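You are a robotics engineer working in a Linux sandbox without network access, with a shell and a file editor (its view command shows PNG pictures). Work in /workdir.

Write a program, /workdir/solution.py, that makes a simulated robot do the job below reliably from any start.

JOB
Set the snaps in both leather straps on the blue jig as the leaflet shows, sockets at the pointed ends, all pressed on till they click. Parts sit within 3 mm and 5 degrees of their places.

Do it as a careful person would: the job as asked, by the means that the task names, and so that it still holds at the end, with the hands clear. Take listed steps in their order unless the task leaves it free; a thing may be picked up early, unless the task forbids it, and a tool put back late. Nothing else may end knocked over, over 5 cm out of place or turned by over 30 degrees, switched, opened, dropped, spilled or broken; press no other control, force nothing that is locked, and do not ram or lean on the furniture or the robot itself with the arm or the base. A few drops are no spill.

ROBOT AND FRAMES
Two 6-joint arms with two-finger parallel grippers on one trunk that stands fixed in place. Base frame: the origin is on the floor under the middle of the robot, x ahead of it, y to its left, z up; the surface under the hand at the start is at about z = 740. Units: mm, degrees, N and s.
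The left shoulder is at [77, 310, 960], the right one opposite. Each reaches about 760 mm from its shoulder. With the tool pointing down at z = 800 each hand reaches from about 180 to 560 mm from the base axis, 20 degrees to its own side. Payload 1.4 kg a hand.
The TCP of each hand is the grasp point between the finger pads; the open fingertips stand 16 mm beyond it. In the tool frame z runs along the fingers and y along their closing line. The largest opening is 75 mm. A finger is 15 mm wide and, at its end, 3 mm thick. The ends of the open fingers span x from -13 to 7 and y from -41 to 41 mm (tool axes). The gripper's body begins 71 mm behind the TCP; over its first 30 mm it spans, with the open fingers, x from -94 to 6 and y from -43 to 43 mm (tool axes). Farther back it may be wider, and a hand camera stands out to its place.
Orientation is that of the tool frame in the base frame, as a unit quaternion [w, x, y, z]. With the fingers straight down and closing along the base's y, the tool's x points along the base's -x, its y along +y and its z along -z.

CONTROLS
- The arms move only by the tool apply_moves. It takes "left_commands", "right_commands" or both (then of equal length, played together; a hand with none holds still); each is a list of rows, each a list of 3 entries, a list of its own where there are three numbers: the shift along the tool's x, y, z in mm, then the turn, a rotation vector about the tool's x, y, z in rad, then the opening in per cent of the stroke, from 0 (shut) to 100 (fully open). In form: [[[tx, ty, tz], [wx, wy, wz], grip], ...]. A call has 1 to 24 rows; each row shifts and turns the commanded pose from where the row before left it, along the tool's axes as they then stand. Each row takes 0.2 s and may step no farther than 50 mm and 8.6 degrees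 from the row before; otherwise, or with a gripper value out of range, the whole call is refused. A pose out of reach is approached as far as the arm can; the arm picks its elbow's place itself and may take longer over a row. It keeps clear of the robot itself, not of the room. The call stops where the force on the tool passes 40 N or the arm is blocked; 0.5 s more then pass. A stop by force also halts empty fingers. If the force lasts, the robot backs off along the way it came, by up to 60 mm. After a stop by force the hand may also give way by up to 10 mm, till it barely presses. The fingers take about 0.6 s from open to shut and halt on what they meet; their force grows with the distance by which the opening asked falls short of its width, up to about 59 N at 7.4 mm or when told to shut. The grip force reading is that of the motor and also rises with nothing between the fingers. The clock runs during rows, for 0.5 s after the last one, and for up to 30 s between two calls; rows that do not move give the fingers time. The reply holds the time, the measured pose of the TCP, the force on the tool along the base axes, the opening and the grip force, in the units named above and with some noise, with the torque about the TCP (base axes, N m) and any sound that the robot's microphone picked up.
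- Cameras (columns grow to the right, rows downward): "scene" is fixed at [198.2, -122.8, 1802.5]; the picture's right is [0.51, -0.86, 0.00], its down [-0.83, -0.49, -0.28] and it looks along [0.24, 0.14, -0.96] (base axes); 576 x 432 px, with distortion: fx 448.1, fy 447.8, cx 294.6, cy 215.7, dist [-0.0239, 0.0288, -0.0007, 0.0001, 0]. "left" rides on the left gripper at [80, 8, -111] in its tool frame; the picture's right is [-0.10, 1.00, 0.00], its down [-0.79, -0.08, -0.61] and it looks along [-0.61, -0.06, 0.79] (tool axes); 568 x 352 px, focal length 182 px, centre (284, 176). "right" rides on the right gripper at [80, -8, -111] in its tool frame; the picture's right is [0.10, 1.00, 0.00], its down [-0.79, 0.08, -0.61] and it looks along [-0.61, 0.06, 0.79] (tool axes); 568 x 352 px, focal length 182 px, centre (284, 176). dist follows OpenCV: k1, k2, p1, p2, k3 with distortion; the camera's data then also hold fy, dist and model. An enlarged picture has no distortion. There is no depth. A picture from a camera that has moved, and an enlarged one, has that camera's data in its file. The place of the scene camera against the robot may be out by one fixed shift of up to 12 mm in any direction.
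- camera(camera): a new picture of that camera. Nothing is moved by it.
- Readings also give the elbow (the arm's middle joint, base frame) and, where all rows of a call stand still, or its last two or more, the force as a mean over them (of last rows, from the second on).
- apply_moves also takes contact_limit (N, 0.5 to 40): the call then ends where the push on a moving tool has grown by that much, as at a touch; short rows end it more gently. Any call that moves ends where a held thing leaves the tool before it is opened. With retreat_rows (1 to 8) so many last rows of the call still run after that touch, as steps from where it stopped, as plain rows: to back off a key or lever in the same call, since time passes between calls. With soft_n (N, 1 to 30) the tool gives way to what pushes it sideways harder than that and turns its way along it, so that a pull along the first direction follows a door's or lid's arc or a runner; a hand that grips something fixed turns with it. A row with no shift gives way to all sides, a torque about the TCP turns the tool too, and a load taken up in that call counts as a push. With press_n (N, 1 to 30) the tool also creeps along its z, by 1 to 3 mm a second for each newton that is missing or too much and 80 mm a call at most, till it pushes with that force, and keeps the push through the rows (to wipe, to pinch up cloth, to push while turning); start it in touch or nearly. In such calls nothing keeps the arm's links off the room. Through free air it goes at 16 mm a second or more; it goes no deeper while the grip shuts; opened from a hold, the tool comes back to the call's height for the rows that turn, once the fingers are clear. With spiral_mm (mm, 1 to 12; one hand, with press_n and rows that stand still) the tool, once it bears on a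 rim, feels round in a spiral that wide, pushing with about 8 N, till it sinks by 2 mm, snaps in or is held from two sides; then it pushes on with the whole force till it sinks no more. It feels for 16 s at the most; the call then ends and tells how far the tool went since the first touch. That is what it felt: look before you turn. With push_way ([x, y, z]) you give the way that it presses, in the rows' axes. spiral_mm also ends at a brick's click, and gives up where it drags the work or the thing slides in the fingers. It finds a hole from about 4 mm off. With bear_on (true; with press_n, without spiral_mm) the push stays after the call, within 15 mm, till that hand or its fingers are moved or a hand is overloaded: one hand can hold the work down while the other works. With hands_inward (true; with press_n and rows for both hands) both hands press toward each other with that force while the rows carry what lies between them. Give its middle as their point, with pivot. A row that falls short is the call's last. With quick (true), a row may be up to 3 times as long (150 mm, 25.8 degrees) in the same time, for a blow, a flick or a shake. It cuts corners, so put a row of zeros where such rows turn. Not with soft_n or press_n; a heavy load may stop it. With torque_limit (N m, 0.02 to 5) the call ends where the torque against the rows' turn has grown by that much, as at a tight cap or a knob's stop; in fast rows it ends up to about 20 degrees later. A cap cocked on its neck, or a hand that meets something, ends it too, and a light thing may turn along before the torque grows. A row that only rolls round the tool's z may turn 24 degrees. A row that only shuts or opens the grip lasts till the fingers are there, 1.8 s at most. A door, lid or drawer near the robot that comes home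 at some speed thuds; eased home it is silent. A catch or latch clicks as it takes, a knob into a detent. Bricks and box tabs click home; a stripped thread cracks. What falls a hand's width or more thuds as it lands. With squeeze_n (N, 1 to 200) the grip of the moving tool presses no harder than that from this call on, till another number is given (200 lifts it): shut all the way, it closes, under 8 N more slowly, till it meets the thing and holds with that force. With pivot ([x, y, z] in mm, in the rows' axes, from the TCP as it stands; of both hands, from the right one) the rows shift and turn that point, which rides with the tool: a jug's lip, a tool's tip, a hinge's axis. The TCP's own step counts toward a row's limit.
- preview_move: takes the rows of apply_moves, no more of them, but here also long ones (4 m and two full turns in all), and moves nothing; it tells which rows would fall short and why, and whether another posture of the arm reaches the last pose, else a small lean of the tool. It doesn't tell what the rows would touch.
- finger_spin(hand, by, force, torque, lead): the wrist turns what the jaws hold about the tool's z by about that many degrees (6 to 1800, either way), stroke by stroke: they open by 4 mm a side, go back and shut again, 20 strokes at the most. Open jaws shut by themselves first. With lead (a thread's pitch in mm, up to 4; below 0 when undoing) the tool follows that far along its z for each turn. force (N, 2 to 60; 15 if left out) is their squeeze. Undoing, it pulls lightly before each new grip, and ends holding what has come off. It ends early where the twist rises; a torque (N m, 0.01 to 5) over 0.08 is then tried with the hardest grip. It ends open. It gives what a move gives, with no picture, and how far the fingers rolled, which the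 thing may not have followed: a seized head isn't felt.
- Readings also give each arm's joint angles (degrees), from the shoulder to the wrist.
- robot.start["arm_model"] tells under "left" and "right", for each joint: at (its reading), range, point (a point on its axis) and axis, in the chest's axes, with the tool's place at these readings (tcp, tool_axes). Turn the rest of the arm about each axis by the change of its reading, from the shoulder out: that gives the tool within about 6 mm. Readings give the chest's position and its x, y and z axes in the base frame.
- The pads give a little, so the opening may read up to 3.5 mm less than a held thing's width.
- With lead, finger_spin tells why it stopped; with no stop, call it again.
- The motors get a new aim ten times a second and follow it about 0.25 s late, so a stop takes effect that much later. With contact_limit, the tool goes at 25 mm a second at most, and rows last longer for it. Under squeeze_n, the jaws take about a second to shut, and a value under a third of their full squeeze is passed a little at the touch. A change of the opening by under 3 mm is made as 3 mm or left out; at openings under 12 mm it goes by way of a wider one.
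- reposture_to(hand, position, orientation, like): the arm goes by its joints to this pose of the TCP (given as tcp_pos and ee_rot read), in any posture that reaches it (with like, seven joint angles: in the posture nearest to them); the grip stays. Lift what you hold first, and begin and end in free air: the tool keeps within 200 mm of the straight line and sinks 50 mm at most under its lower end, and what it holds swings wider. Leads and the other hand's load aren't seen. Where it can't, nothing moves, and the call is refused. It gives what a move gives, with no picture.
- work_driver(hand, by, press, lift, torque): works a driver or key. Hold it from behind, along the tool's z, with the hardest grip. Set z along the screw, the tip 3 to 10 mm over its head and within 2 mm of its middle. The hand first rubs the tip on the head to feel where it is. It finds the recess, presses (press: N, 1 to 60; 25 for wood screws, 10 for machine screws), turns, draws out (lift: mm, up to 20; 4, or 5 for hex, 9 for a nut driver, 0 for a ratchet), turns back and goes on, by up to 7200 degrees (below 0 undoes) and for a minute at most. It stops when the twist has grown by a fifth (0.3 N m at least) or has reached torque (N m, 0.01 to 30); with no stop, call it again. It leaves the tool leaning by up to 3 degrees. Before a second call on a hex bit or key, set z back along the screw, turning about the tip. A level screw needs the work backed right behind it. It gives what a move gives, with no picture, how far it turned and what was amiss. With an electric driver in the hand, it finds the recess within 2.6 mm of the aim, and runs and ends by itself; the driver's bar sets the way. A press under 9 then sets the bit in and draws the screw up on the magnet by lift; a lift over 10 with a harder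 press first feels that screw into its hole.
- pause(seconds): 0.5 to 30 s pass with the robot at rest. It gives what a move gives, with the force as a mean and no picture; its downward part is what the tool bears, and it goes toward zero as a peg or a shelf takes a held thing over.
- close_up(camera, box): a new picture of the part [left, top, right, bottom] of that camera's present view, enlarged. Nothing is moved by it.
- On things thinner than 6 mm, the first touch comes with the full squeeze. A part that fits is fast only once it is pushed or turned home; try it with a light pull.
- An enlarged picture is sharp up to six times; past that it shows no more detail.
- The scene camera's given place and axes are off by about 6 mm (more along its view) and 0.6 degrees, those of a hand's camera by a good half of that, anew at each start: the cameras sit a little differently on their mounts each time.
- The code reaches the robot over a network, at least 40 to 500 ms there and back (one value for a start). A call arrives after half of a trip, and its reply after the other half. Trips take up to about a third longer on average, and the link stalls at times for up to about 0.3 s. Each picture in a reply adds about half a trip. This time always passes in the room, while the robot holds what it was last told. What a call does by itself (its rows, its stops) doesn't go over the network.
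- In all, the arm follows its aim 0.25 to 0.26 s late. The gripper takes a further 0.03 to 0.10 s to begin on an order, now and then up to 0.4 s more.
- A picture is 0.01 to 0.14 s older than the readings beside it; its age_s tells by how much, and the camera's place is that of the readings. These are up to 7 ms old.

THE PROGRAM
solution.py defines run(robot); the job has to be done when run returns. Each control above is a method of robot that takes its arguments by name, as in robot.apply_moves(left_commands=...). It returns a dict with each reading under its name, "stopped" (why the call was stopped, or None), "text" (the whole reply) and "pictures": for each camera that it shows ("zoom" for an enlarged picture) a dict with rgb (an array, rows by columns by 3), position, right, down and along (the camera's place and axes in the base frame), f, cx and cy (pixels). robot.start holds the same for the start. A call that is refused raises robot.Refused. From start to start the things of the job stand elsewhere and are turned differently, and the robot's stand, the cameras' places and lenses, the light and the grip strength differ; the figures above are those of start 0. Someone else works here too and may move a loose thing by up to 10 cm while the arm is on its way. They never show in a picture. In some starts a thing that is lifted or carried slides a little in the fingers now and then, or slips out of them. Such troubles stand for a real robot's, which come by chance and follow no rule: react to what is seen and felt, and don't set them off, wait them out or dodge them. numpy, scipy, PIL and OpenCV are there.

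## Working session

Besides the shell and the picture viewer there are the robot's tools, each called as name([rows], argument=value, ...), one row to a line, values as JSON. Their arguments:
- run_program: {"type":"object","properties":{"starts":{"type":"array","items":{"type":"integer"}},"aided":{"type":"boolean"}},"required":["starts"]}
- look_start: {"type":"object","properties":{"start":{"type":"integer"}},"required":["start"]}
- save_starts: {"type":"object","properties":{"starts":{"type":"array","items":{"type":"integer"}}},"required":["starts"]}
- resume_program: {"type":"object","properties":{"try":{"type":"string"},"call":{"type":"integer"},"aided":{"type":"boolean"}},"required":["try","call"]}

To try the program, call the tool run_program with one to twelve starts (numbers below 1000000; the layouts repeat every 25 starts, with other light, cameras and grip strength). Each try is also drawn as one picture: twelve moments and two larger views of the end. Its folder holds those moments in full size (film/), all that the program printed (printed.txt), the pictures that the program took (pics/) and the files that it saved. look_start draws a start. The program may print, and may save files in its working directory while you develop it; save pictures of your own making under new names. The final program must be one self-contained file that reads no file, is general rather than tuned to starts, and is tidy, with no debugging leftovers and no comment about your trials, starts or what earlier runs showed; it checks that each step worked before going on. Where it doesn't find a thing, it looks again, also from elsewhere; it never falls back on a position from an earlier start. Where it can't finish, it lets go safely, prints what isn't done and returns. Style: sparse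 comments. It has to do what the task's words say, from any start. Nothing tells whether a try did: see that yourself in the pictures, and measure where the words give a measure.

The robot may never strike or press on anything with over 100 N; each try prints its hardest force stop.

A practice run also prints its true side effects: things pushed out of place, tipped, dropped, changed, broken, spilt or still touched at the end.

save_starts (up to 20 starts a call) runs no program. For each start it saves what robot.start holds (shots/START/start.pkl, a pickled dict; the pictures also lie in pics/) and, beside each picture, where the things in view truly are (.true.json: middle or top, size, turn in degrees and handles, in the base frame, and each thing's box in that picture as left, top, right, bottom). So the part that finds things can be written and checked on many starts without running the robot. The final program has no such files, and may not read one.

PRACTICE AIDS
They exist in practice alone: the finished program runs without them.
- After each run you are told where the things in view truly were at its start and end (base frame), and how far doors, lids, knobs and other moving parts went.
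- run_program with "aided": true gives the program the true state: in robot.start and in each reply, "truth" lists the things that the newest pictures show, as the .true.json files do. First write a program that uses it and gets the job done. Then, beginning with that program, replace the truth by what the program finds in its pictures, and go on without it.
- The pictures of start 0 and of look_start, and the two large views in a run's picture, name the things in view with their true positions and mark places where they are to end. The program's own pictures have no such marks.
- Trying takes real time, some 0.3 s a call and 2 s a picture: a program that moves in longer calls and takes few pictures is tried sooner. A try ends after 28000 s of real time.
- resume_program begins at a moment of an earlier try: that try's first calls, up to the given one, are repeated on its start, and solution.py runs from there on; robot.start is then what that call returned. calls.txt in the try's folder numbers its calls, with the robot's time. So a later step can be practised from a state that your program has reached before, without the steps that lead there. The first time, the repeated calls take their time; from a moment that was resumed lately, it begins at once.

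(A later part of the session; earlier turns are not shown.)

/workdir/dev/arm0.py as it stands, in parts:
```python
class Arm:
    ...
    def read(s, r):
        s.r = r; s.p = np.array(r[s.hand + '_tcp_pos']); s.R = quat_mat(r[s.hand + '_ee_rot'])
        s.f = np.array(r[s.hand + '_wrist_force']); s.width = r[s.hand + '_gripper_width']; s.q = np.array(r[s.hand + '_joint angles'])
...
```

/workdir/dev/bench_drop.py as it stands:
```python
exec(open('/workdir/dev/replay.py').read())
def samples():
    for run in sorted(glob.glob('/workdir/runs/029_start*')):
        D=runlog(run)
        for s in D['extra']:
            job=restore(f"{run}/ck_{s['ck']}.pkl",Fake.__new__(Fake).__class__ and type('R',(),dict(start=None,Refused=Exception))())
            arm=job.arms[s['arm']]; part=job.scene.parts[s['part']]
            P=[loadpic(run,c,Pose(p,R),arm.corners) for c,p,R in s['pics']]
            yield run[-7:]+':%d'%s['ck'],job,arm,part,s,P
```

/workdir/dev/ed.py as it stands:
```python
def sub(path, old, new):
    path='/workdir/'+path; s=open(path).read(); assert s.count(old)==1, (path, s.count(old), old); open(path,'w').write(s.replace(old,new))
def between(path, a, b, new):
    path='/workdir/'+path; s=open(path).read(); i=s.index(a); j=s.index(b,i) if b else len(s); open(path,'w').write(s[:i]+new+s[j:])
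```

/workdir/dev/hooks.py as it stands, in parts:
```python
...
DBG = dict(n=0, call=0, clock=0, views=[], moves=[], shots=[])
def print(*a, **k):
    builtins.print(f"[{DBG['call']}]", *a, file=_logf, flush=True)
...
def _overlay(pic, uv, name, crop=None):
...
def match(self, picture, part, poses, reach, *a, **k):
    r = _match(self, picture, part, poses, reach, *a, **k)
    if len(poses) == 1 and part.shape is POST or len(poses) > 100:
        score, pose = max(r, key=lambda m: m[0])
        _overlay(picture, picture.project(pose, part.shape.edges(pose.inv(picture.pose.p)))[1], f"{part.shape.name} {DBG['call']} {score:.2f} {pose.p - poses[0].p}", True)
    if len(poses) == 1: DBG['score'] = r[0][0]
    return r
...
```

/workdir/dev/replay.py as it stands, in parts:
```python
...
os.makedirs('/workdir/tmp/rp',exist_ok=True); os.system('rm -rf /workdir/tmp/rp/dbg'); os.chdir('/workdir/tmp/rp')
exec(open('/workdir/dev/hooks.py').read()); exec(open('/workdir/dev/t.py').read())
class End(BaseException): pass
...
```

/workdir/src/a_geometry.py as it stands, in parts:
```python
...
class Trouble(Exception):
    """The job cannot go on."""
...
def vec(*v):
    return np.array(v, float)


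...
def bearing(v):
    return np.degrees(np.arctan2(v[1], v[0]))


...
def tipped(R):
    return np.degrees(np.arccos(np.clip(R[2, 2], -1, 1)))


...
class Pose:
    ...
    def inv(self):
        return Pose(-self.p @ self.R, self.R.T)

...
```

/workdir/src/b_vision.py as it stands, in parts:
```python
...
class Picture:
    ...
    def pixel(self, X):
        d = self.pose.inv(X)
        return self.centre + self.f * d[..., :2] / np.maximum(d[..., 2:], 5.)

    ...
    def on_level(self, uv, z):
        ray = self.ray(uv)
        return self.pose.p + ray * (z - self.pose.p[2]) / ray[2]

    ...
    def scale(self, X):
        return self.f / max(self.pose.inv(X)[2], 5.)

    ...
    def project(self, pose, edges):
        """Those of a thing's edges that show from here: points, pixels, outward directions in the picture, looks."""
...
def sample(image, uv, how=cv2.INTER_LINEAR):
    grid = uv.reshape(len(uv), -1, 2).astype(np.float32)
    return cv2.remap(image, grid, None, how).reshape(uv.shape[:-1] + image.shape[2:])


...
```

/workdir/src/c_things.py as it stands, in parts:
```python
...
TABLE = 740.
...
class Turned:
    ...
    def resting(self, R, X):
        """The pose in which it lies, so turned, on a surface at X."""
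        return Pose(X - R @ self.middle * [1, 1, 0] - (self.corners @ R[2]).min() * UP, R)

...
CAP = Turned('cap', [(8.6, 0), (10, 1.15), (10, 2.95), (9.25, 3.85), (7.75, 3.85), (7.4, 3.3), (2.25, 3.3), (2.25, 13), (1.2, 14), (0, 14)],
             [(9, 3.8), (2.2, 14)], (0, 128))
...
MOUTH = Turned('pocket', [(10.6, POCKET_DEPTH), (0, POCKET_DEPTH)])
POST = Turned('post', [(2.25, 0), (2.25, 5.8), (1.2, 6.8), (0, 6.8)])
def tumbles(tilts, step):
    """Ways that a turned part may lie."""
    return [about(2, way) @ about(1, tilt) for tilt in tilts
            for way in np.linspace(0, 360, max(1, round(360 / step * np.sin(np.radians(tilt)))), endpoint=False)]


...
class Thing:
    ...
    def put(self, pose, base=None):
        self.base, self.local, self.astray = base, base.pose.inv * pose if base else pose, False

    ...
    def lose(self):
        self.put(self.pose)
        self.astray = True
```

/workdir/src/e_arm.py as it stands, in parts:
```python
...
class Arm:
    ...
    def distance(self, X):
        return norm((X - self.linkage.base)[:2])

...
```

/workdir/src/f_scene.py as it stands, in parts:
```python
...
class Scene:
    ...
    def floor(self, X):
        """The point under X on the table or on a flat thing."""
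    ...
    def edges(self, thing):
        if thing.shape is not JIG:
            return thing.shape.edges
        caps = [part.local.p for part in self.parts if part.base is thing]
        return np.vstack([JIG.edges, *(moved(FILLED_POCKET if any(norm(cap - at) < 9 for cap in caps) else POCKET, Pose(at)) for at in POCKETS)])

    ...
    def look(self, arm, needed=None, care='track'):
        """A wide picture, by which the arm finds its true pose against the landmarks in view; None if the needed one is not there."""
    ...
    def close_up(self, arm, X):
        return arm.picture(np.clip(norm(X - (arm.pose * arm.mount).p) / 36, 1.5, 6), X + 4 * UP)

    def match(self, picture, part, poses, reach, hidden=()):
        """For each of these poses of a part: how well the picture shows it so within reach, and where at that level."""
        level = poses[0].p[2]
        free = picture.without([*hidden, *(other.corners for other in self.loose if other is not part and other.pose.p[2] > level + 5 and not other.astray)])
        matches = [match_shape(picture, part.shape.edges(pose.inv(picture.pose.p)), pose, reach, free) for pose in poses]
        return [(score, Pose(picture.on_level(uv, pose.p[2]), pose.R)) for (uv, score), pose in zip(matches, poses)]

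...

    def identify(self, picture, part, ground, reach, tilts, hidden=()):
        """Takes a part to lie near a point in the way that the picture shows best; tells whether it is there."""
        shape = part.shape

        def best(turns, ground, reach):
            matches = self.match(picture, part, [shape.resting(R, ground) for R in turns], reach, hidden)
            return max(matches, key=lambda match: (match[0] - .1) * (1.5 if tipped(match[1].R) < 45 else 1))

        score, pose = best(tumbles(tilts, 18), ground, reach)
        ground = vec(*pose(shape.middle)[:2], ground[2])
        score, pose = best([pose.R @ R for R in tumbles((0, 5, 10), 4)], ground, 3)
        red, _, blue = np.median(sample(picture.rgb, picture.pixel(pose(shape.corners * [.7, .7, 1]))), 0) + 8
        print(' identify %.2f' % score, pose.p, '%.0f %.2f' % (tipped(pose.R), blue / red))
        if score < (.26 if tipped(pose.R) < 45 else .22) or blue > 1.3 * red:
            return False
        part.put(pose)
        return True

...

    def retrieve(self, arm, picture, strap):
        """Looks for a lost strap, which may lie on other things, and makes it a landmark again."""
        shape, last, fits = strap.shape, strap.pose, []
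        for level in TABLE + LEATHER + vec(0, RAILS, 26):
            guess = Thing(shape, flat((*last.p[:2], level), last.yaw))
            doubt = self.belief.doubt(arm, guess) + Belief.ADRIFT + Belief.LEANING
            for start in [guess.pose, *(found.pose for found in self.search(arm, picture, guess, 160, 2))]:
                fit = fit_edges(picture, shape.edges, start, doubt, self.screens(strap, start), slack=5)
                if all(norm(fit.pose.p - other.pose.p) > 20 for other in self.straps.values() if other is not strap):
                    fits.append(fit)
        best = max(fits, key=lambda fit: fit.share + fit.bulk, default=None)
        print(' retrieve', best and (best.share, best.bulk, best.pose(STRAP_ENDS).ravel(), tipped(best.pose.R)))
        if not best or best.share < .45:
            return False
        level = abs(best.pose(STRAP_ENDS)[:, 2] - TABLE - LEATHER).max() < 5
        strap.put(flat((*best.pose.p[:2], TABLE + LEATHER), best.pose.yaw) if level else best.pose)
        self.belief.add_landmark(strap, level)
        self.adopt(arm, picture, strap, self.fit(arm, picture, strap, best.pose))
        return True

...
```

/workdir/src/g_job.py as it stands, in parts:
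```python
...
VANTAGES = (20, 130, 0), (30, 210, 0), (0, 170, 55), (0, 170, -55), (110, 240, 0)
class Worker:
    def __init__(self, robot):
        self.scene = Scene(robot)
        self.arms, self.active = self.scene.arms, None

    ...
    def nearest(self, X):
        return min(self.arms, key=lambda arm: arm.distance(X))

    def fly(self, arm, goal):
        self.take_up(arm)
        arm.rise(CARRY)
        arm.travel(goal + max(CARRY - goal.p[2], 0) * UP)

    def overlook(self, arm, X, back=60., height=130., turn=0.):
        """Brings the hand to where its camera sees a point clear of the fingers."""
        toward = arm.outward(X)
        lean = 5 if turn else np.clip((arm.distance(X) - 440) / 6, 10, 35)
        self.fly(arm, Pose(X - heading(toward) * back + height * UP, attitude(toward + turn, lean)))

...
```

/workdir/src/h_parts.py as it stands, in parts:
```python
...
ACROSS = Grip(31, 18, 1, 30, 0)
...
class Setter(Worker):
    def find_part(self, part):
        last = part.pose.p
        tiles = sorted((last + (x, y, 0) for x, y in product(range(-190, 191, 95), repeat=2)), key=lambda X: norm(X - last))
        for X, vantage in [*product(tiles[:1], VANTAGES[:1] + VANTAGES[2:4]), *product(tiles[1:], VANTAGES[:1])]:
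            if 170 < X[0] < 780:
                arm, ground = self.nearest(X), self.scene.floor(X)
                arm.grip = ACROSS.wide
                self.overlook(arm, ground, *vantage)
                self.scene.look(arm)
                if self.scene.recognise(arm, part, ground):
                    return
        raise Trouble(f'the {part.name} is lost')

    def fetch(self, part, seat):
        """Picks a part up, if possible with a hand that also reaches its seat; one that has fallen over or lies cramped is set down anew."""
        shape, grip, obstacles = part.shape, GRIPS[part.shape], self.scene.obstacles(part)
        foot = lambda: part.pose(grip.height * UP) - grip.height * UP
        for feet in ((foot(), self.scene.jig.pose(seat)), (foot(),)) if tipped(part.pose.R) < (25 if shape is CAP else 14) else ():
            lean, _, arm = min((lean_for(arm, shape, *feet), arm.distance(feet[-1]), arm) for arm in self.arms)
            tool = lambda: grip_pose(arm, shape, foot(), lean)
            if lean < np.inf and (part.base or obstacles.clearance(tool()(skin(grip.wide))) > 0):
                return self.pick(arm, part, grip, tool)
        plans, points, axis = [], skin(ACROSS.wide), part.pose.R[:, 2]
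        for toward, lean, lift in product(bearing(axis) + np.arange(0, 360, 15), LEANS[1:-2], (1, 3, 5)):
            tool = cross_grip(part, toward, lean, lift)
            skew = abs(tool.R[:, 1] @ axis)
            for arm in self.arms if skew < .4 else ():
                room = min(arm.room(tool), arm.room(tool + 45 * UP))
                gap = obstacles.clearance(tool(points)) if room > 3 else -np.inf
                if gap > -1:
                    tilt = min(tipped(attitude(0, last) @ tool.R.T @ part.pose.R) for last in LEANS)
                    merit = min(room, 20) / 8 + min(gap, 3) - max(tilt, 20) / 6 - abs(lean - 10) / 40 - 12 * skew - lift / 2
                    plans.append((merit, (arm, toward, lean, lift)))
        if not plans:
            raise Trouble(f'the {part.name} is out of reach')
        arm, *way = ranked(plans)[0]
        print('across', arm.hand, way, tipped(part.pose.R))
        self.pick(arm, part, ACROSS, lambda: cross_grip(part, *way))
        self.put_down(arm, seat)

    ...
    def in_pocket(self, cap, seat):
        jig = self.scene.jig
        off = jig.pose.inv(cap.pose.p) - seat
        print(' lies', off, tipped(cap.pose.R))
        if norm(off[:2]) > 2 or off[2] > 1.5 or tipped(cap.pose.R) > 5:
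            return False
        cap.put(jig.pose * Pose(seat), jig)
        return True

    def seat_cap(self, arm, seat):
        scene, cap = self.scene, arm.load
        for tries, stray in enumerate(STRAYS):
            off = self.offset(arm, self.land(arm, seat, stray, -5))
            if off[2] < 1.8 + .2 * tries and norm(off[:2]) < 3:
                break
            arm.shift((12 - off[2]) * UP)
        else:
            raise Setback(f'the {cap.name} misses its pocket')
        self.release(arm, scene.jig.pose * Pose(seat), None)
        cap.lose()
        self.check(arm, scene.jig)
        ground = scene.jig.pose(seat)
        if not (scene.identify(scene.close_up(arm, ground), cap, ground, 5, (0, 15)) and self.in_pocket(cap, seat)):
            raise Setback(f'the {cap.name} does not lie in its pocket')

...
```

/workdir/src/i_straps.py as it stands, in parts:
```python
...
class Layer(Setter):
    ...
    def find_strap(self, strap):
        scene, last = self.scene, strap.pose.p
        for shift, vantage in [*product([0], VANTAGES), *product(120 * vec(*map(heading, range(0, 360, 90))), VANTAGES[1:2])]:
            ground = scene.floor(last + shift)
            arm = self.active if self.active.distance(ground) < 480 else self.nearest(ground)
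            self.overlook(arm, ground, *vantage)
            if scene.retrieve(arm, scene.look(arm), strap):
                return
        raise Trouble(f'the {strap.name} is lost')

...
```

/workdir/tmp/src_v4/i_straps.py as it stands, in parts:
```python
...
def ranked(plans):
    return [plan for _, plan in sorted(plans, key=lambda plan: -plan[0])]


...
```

View /workdir/tmp/a.png

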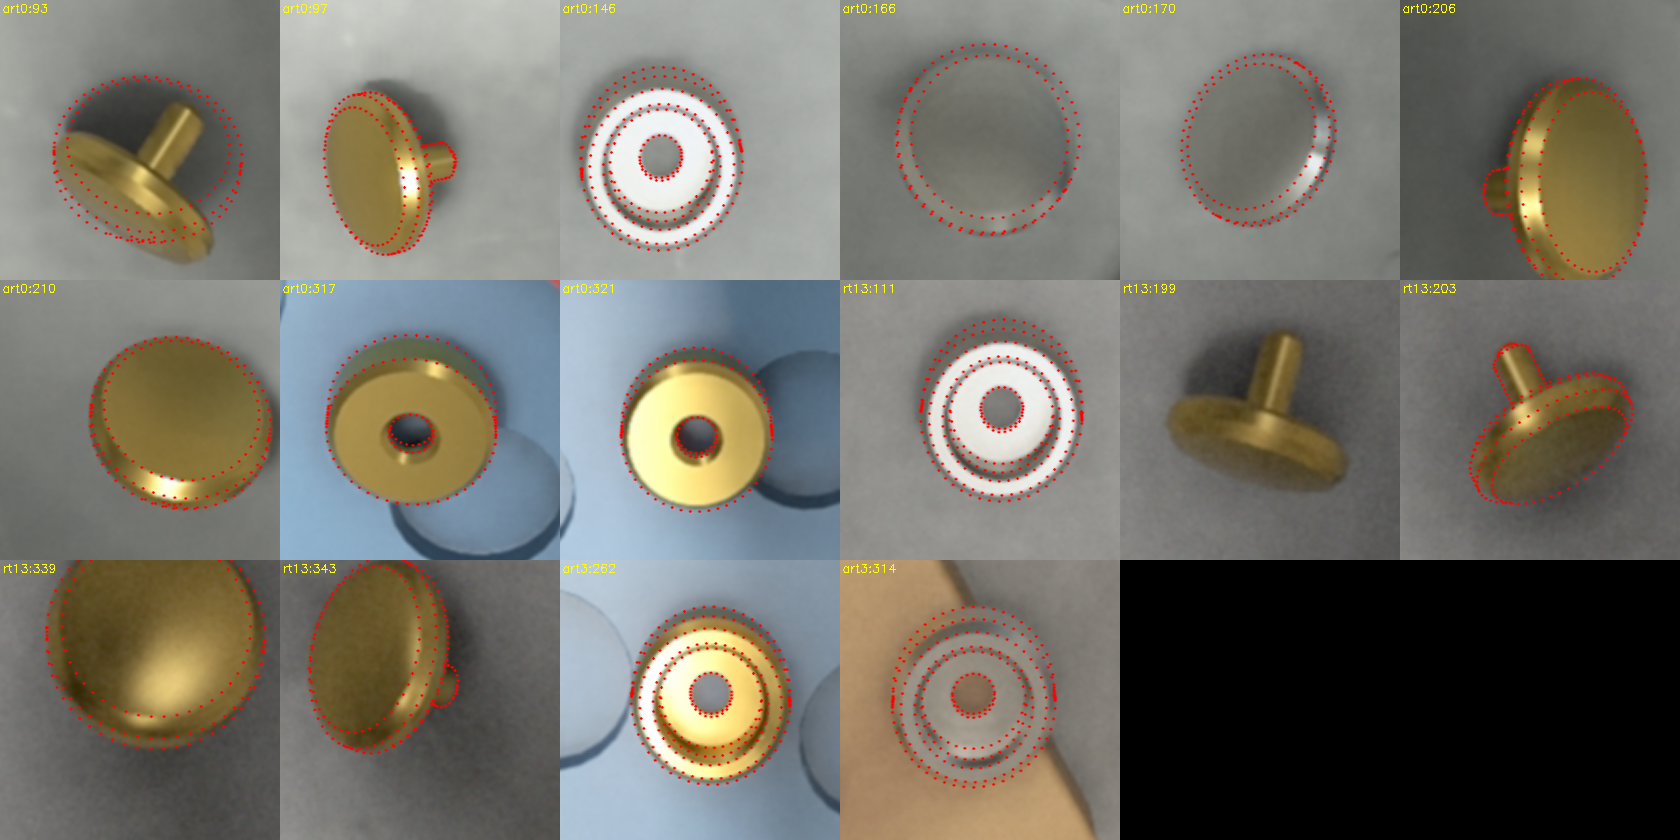

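```bash
cd /workdir && python3 - <<'EOF'
exec(open('/workdir/dev/ed.py').read())
between('src/f_scene.py', "    def identify(", "    def retrieve(", '''    def identify(self, pictures, part, ground, reach, tilts=None):
        """Takes a part to lie near a point in the way that the pictures show best; tells whether it is there."""
        shape, hidden = part.shape, self.lookalikes(part)
        tilts = tilts or {np.clip(tilt + more, 0, 180) for tilt in shape.tilts for more in (-15, 0, 15)} | {30}

        def best(turns, ground, reach):
            views = [self.match(picture, part, [shape.resting(R, ground) for R in turns], reach, hidden) for picture in pictures]
            scores = np.mean([[score for score, _ in view] for view in views], 0)
            odds = [(1.5 if tilt < 45 else 1) * (1.06 if round(tilt) in shape.tilts else 1) for tilt in map(tipped, turns)]
            i = np.argmax((scores - .1) * odds)
            return scores[i], views[-1][i][1]

        score, pose = best(tumbles(tilts, 18), ground, reach)
        score, pose = best([pose.R @ R for R in tumbles((0, 5, 10), 4)], vec(*pose(shape.middle)[:2], ground[2]), 2 + 2 * len(pictures))
        red, _, blue = np.median(sample(pictures[-1].rgb, pictures[-1].pixel(pose(shape.corners * [.7, .7, 1]))), 0) + 8
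        print(' identify %.2f' % score, pose.p, '%.0f %.2f' % (tipped(pose.R), blue / red))
        if score < (.26 if tipped(pose.R) < 45 else .2) or blue > 1.25 * red:
            return False
        part.put(pose)
        return True

    def lookalikes(self, part):
        return [other.corners for other in self.parts if other is not part and (part.shape is CAP or other.shape is not CAP)]

    def glimpses(self, arm, part, around):
        """Points within some 60 mm on which a lost part may lie, the likeliest first."""
        shape, picture, matches = part.shape, arm.picture(2., around), []
        for x, y in product((-40, 0, 40), repeat=2):
            poses = [shape.resting(R, self.floor(around + (x, y, 0))) for R in tumbles(shape.tilts, 40)]
            matches += self.match(picture, part, poses, 21, self.lookalikes(part))
        spots = ranked((score, pose(shape.middle)) for score, pose in matches if score > .17)
        while spots:
            print(' glimpse', spots[0])
            uv = picture.pixel(spots[0])
            spots = [spot for spot in spots if norm(picture.pixel(spot) - uv) > 16 * picture.scale(spot)]
            grounds = [self.floor(picture.on_level(uv, level + shape.middle[2])) for level in TABLE + np.arange(20, -1, -4)]
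            yield min(grounds, key=lambda ground: norm(picture.pixel(ground + shape.middle) - uv))

''')
between('src/h_parts.py', "    def find_part(", "    def fetch(", '''    def find_part(self, part):
        """Searches around the place where a part was lost, and makes sure from a second side."""
        scene, last = self.scene, part.pose.p
        tiles = sorted((last + (x, y, 0) for x, y in product(range(-200, 201, 100), repeat=2)), key=lambda X: norm(X - last))
        for X, vantage in [*product(tiles[:1], VANTAGES[:1] + VANTAGES[2:4]), *product(tiles[1:], VANTAGES[:1])]:
            if not 170 < X[0] < 780:
                continue
            arm = self.handy(X)
            arm.grip = ACROSS.wide
            self.overlook(arm, scene.floor(X), *vantage)
            scene.look(arm)
            for ground in islice(scene.glimpses(arm, part, scene.floor(X)), 4):
                first = scene.close_up(arm, ground)
                if scene.identify([first], part, ground, 10):
                    ground = scene.floor(part.pose(part.shape.middle))
                    part.lose()
                    self.searches += 1
                    self.overlook(arm, ground, 10, 110, (50, -50, 25, -25)[self.searches % 4])
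                    scene.look(arm)
                    if scene.identify([first, scene.close_up(arm, ground)], part, ground, 10):
                        return
        raise Trouble(f'the {part.name} is lost')

''')
sub('src/h_parts.py', "scene.identify(scene.close_up(arm, ground), cap, ground, 5, (0, 15))", "scene.identify([scene.close_up(arm, ground)], cap, ground, 5, (0, 15))")
sub('src/h_parts.py', "or tipped(cap.pose.R) > 5:", "or tipped(cap.pose.R) > 7:")
sub('src/g_job.py', "self.arms, self.active = self.scene.arms, None", "self.arms, self.active, self.searches = self.scene.arms, None, 0")
sub('src/g_job.py', """    def fly(self""", """    def handy(self, X):
        return self.active if self.active.distance(X) < 450 else self.nearest(X)

    def fly(self""")
sub('src/i_straps.py', "arm = self.active if self.active.distance(ground) < 480 else self.nearest(ground)", "arm = self.handy(ground)")
sub('dev/hooks.py', "    if len(poses) == 1 and part.shape is POST or len(poses) > 100:", "    if len(poses) == 1 and part.shape in (POST, MOUTH):")
open('/workdir/dev/hooks.py','a').write('''_identify = Scene.identify
def identify(self, pictures, part, ground, *a):
    ok = _identify(self, pictures, part, ground, *a); picture = pictures[-1]; pose = part.pose if ok else Pose(ground)
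    _overlay(picture, picture.project(pose, part.shape.edges(pose.inv(picture.pose.p)))[1], f"ident {DBG['call']} {ok}", True)
    return ok
Scene.identify = identify
''')
EOF
cat > tmp/r9.py <<'EOF'
exec(open('/workdir/dev/bench_drop.py').read())
Scene.match=_match; prev=None; T=[]
for name,job,arm,part,s,P in samples():
    sc=job.scene; arm.picture=lambda *a: P[0]; t0=time.time()
    gs=list(islice(sc.glimpses(arm,part,s['around']),4)); d=[norm((g-s['C'])[:2]) for g in gs]
    ok=sc.identify([P[1]],part,gs[int(np.argmin(d))],10); t1=tipped(part.pose.R)
    if not ok or np.argmin(d)>0: builtins.print(name,part.name,s['tilt'],ok,np.round(d))
    if prev and prev[0]==(name[:7],s['part']) and ok:
        R1=part.pose.R; ok2=sc.identify([prev[1],P[1]],part,sc.floor(part.pose(part.shape.middle)),10); T.append(round(tipped(part.pose.R)-s['tilt']))
        if not ok2 or s['tilt']: builtins.print('  pair',name,ok2,'%.0f %.0f'%(t1,tipped(part.pose.R)),bearing(R1[:,2]).round(),bearing(part.pose.R[:,2]).round(),s['yaw'],'%.1fs'%(time.time()-t0))
    prev=((name[:7],s['part']),P[1])
builtins.print(T)
EOF
python3 tmp/r9.py
```

```text
  pair _start0:97 True 128 128 74.0 74.0 -80.0 1.1s
_start0:166 nickel cap 128 True [54.  2. 73.]
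_start0:170 nickel cap 128 True [56.  2. 66. 73.]
  pair _start0:170 True 128 133 22.0 22.0 -65.0 1.1s
  pair _start0:210 True 128 128 -129.0 -129.0 15.0 1.2s
  pair _start0:321 True 180 180 0.0 0.0 128.0 1.1s
start13:199 brass cap 128 False [69.  1. 48. 50.]
start13:203 brass cap 128 True [72.  6. 69.]
  pair start13:203 True 131 128 100.0 96.0 167.0 1.1s
start13:312 nickel cap 0 True [67.  2. 71. 51.]
  pair start13:343 True 128 128 -67.0 -67.0 -168.0 1.2s
_start3:368 nickel cap 0 True [62.  1. 61. 73.]
[0, 0, 0, 0, 5, 0, 0, 0, 0, 0, 0, 0, 0, 0, 0, 0, 0, 0, 0, 0, 0, 0, 0, 0, 0, 0, 0, 0, 0, 0, 0, 0, 0, 0, 0, 0, 0, 0, 0, 0, 0, 0]
```

```bash
cd /workdir && ls && wc -l src/*.py && cat mk.sh && cat dev/t.py && cat dev/hooks.py
```

```text
__pycache__
dev
mk.sh
mont.py
pics
runs
shots
solution.py
src
start0
tmp
  187 src/a_geometry.py
  236 src/b_vision.py
  166 src/c_things.py
   87 src/d_belief.py
  223 src/e_arm.py
  237 src/f_scene.py
  136 src/g_job.py
  272 src/h_parts.py
  214 src/i_straps.py
   18 src/j_run.py
 1776 total
#!/bin/sh
cd /workdir; cat src/*.py dev/hooks.py ${1:-dev/t.py} > solution.py; python3 -m py_compile solution.py && python3 -m pyflakes solution.py 2>/dev/null | head
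def finish(job, first=0):
    import traceback
    try:
        if first is None:
            job.survey(); first = 0
            print([(t.name, t.pose.p, round(t.pose.yaw, 1)) for t in job.scene.landmarks]); checkpoint(job, 'step 0')
        for i, step in list(enumerate(job.steps()))[first:]:
            print('====', i, step[0], step[1].name, step[2], DBG['clock'])
            job.do(*step); checkpoint(job, f'step {i + 1}')
        job.park(job.active); builtins.print('ALL DONE')
    except Exception:
        print(traceback.format_exc()); builtins.print('FAILED', DBG['call'], traceback.format_exc().split('\n')[-2])
        checkpoint(job, 'failed'); arm = job.active or job.arms[0]
        arm.robot.pause(seconds=2)
        for c in (arm.hand, 'scene'):
            for t in arm.robot.camera(camera=c).get('truth') or []: print('TRUTH', c, t['name'], t['centre'], t['yaw'], t.get('tilt'))
    finally:
        dump()
def run(robot):
    finish(Job(Spy(robot)), None)


# dev hooks
import builtins, os, pickle, time
np.set_printoptions(precision=2, suppress=True, linewidth=200)
_logf = open('log.txt', 'w'); os.makedirs('dbg', exist_ok=True)
DBG = dict(n=0, call=0, clock=0, views=[], moves=[], shots=[])
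def print(*a, **k):
    builtins.print(f"[{DBG['call']}]", *a, file=_logf, flush=True)
class Spy:
    def __init__(s, r): s.r = r; s.start = r.start; s.Refused = r.Refused; DBG.setdefault('start', r.start)
    def __getattr__(s, name):
        def f(**k):
            r = getattr(s.r, name)(**k); DBG['call'] += 1; DBG['clock'] = r.get('clock', DBG['clock'])
            DBG.setdefault('replies', {})[DBG['call']] = (name, k, {a: ({c: {x: y for x, y in p.items() if x != 'rgb'} for c, p in b.items()} if a == 'pictures' else b) for a, b in r.items()})
            odd = [l for l in r['text'].split('\n') if l and not l.startswith(('left_', 'right_', 'chest', 'clock', 'stops so far')) and 'joints allow' not in l]
            if odd and not r.get('pictures'): print('  >>', name, odd)
            return r
        return f
def _overlay(pic, uv, name, crop=None):
    k = 2 if crop else 1.5
    im = cv2.resize((255 * (np.clip(pic.rgb[..., ::-1], 0, 255) / 255.) ** .7).astype(np.uint8), None, fx=k, fy=k, interpolation=cv2.INTER_CUBIC)
    for u in uv:
        if abs(u).max() < 3000: cv2.circle(im, tuple(int(round(((x + .5) * k - .5) * 16)) for x in u), 10, (0, 0, 255) if crop else (0, 255, 0), -1, cv2.LINE_AA, 4)
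    if crop and len(uv):
        c = np.clip((uv.mean(0) * k).astype(int), 190, np.array(im.shape[1::-1]) - 190); im = im[c[1] - 190:c[1] + 190, c[0] - 190:c[0] + 190].copy()
    cv2.putText(im, name, (3, 12), 0, .45, (0, 255, 255), 1)
    cv2.imwrite(f"dbg/{DBG['call']:04d}_{DBG['n'] % 100:02d}_{name.split()[0]}.jpg", im); DBG['n'] += 1
_match = Scene.match
def match(self, picture, part, poses, reach, *a, **k):
    r = _match(self, picture, part, poses, reach, *a, **k)
    if len(poses) == 1 and part.shape in (POST, MOUTH):
        score, pose = max(r, key=lambda m: m[0])
        _overlay(picture, picture.project(pose, part.shape.edges(pose.inv(picture.pose.p)))[1], f"{part.shape.name} {DBG['call']} {score:.2f} {pose.p - poses[0].p}", True)
    if len(poses) == 1: DBG['score'] = r[0][0]
    return r
Scene.match = match
_update = Scene.update
def update(self, picture, part, reach=4.):
    try: _update(self, picture, part, reach)
    except Setback:
        _overlay(picture, picture.project(part.pose, part.shape.edges(part.pose.inv(picture.pose.p)))[1], f"FAIL{part.shape.name} {DBG['call']} {DBG['score']:.2f}", True); raise
Scene.update = update
_register = Scene.register
def register(self, arm, picture, thing, care):
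    before = arm.pose.inv * thing.pose; DBG['fits'] = []
    ok = _register(self, arm, picture, thing, care)
    after = arm.pose.inv * thing.pose
    d = (thing.pose * before.inv).twist_to(thing.pose * after.inv)
    if care != 'aside' or ok: print('   reg', arm.hand[0], thing.name, care, ok, ' '.join('%.2f/%.2f' % f for f in DBG['fits']), np.r_[d[:3], np.degrees(d[3:])])
    if ok: DBG['views'].append(dict(call=DBG['call'], hand=arm.hand, thing=thing.name, read=(arm.read.p, arm.read.R), aim=(arm.aim.p, arm.aim.R), rel=(after.p, after.R), pose=(thing.pose.p, thing.pose.R), mount=(arm.mount.p, arm.mount.R), w=arm.opening, care=care))
    if care != 'aside' and not ok: _overlay(picture, picture.project(thing.pose, thing.shape.edges)[1], f"FAIL{thing.name} {DBG['call']}")
    return ok
Scene.register = register
_send = Arm.send
def send(self, aims, **o):
    ok = _send(self, aims, **o)
    DBG['moves'].append(dict(call=DBG['call'], hand=self.hand, read=(self.read.p, self.read.R), aim=(self.aim.p, self.aim.R), q=self.angles, w=self.opening, ok=ok))
    return ok
Arm.send = send
_nudge = Arm.nudge
def nudge(self, turn, **o):
    q = self.angles; _nudge(self, turn, **o)
    DBG.setdefault('nudges', []).append((DBG['call'], self.hand, q, turn, self.angles - q, o))
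Arm.nudge = nudge
_settle = Arm.settle
def settle(self, goal, mm, *a, **k):
    c = DBG['call']; ok = _settle(self, goal, mm, *a, **k)
    print('   settle', mm, ok, self.pose(self.tip) - goal(self.tip), 'room %.0f' % self.room(goal))
    return ok
Arm.settle = settle
def dump(extra=None):
    pickle.dump(dict(DBG, extra=extra), open('log.pkl', 'wb'))
_fit = fit_edges
def fit_edges(*a, **k):
    r = _fit(*a, **k); DBG.setdefault('fits', []).append((r.share, r.bulk)); return r
_fit_held = Scene.fit_held
def fit_held(self, arm, picture):
    b = arm.load.local; ok = _fit_held(self, arm, picture); s = arm.load
    print('   held', ok, (b.inv * s.local).p, np.degrees(unspin((b.inv * s.local).R)))
    DBG['views'].append(dict(call=DBG['call'], hand=arm.hand, thing=s.name, held=True, rel=(s.local.p, s.local.R), mount=(arm.mount.p, arm.mount.R), w=arm.opening, care='held'))
    _overlay(picture, picture.project(s.pose, s.shape.edges)[1], f"held {DBG['call']} %.2f/%.2f" % DBG['fits'][-1])
    return ok
Scene.fit_held = fit_held
def _named():
    d = {k: v for k, v in globals().items() if isinstance(v, (Slab, Turned)) or isinstance(v, type) and v.__module__ == Pose.__module__}
    d.update({'strap ' + k: v for k, v in STRAPS.items()}); return d
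def checkpoint(job, label=''):
    names = {id(v): k for k, v in _named().items()}
    class P(pickle.Pickler):
        def persistent_id(s, o): return 'robot' if isinstance(o, Spy) else names.get(id(o))
    P(open(f"ck_{DBG['call']}.pkl", 'wb')).dump((job, DBG['call'])); print('CHECKPOINT', label, DBG['clock'])
def restore(path, robot):
    d = dict(_named(), robot=Spy(robot))
    class U(pickle.Unpickler):
        def persistent_load(s, k): return d[k]
    job, DBG['call'] = U(open(path, 'rb')).load(); return job
_measure = Scene.measure
def measure(self, picture, part, depth, tilt=0.):
    b = part.pose; bulk = _measure(self, picture, part, depth, tilt); w = b.twist_to(part.pose); T = about(2, -bearing(b.p - picture.pose.p))
    print('   measure', part.name, T @ w[:3], 'tilt %.1f' % np.degrees(T @ w[3:])[1], 'score %.2f bulk %.2f' % (DBG['score'], bulk))
    _overlay(picture, picture.project(part.pose, part.shape.edges(part.pose.inv(picture.pose.p)))[1], f"{part.shape.name} {DBG['call']} {DBG['score']:.2f} {bulk:.2f}", True)
    return bulk
Scene.measure = measure
_retrieve = Scene.retrieve
def retrieve(self, arm, picture, s):
    ok = _retrieve(self, arm, picture, s)
    _overlay(picture, picture.project(s.pose, s.shape.edges)[1], f"retrieve {DBG['call']} {ok}")
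    return ok
Scene.retrieve = retrieve
_identify = Scene.identify
def identify(self, pictures, part, ground, *a):
    ok = _identify(self, pictures, part, ground, *a); picture = pictures[-1]; pose = part.pose if ok else Pose(ground)
    _overlay(picture, picture.project(pose, part.shape.edges(pose.inv(picture.pose.p)))[1], f"ident {DBG['call']} {ok}", True)
    return ok
Scene.identify = identify
```

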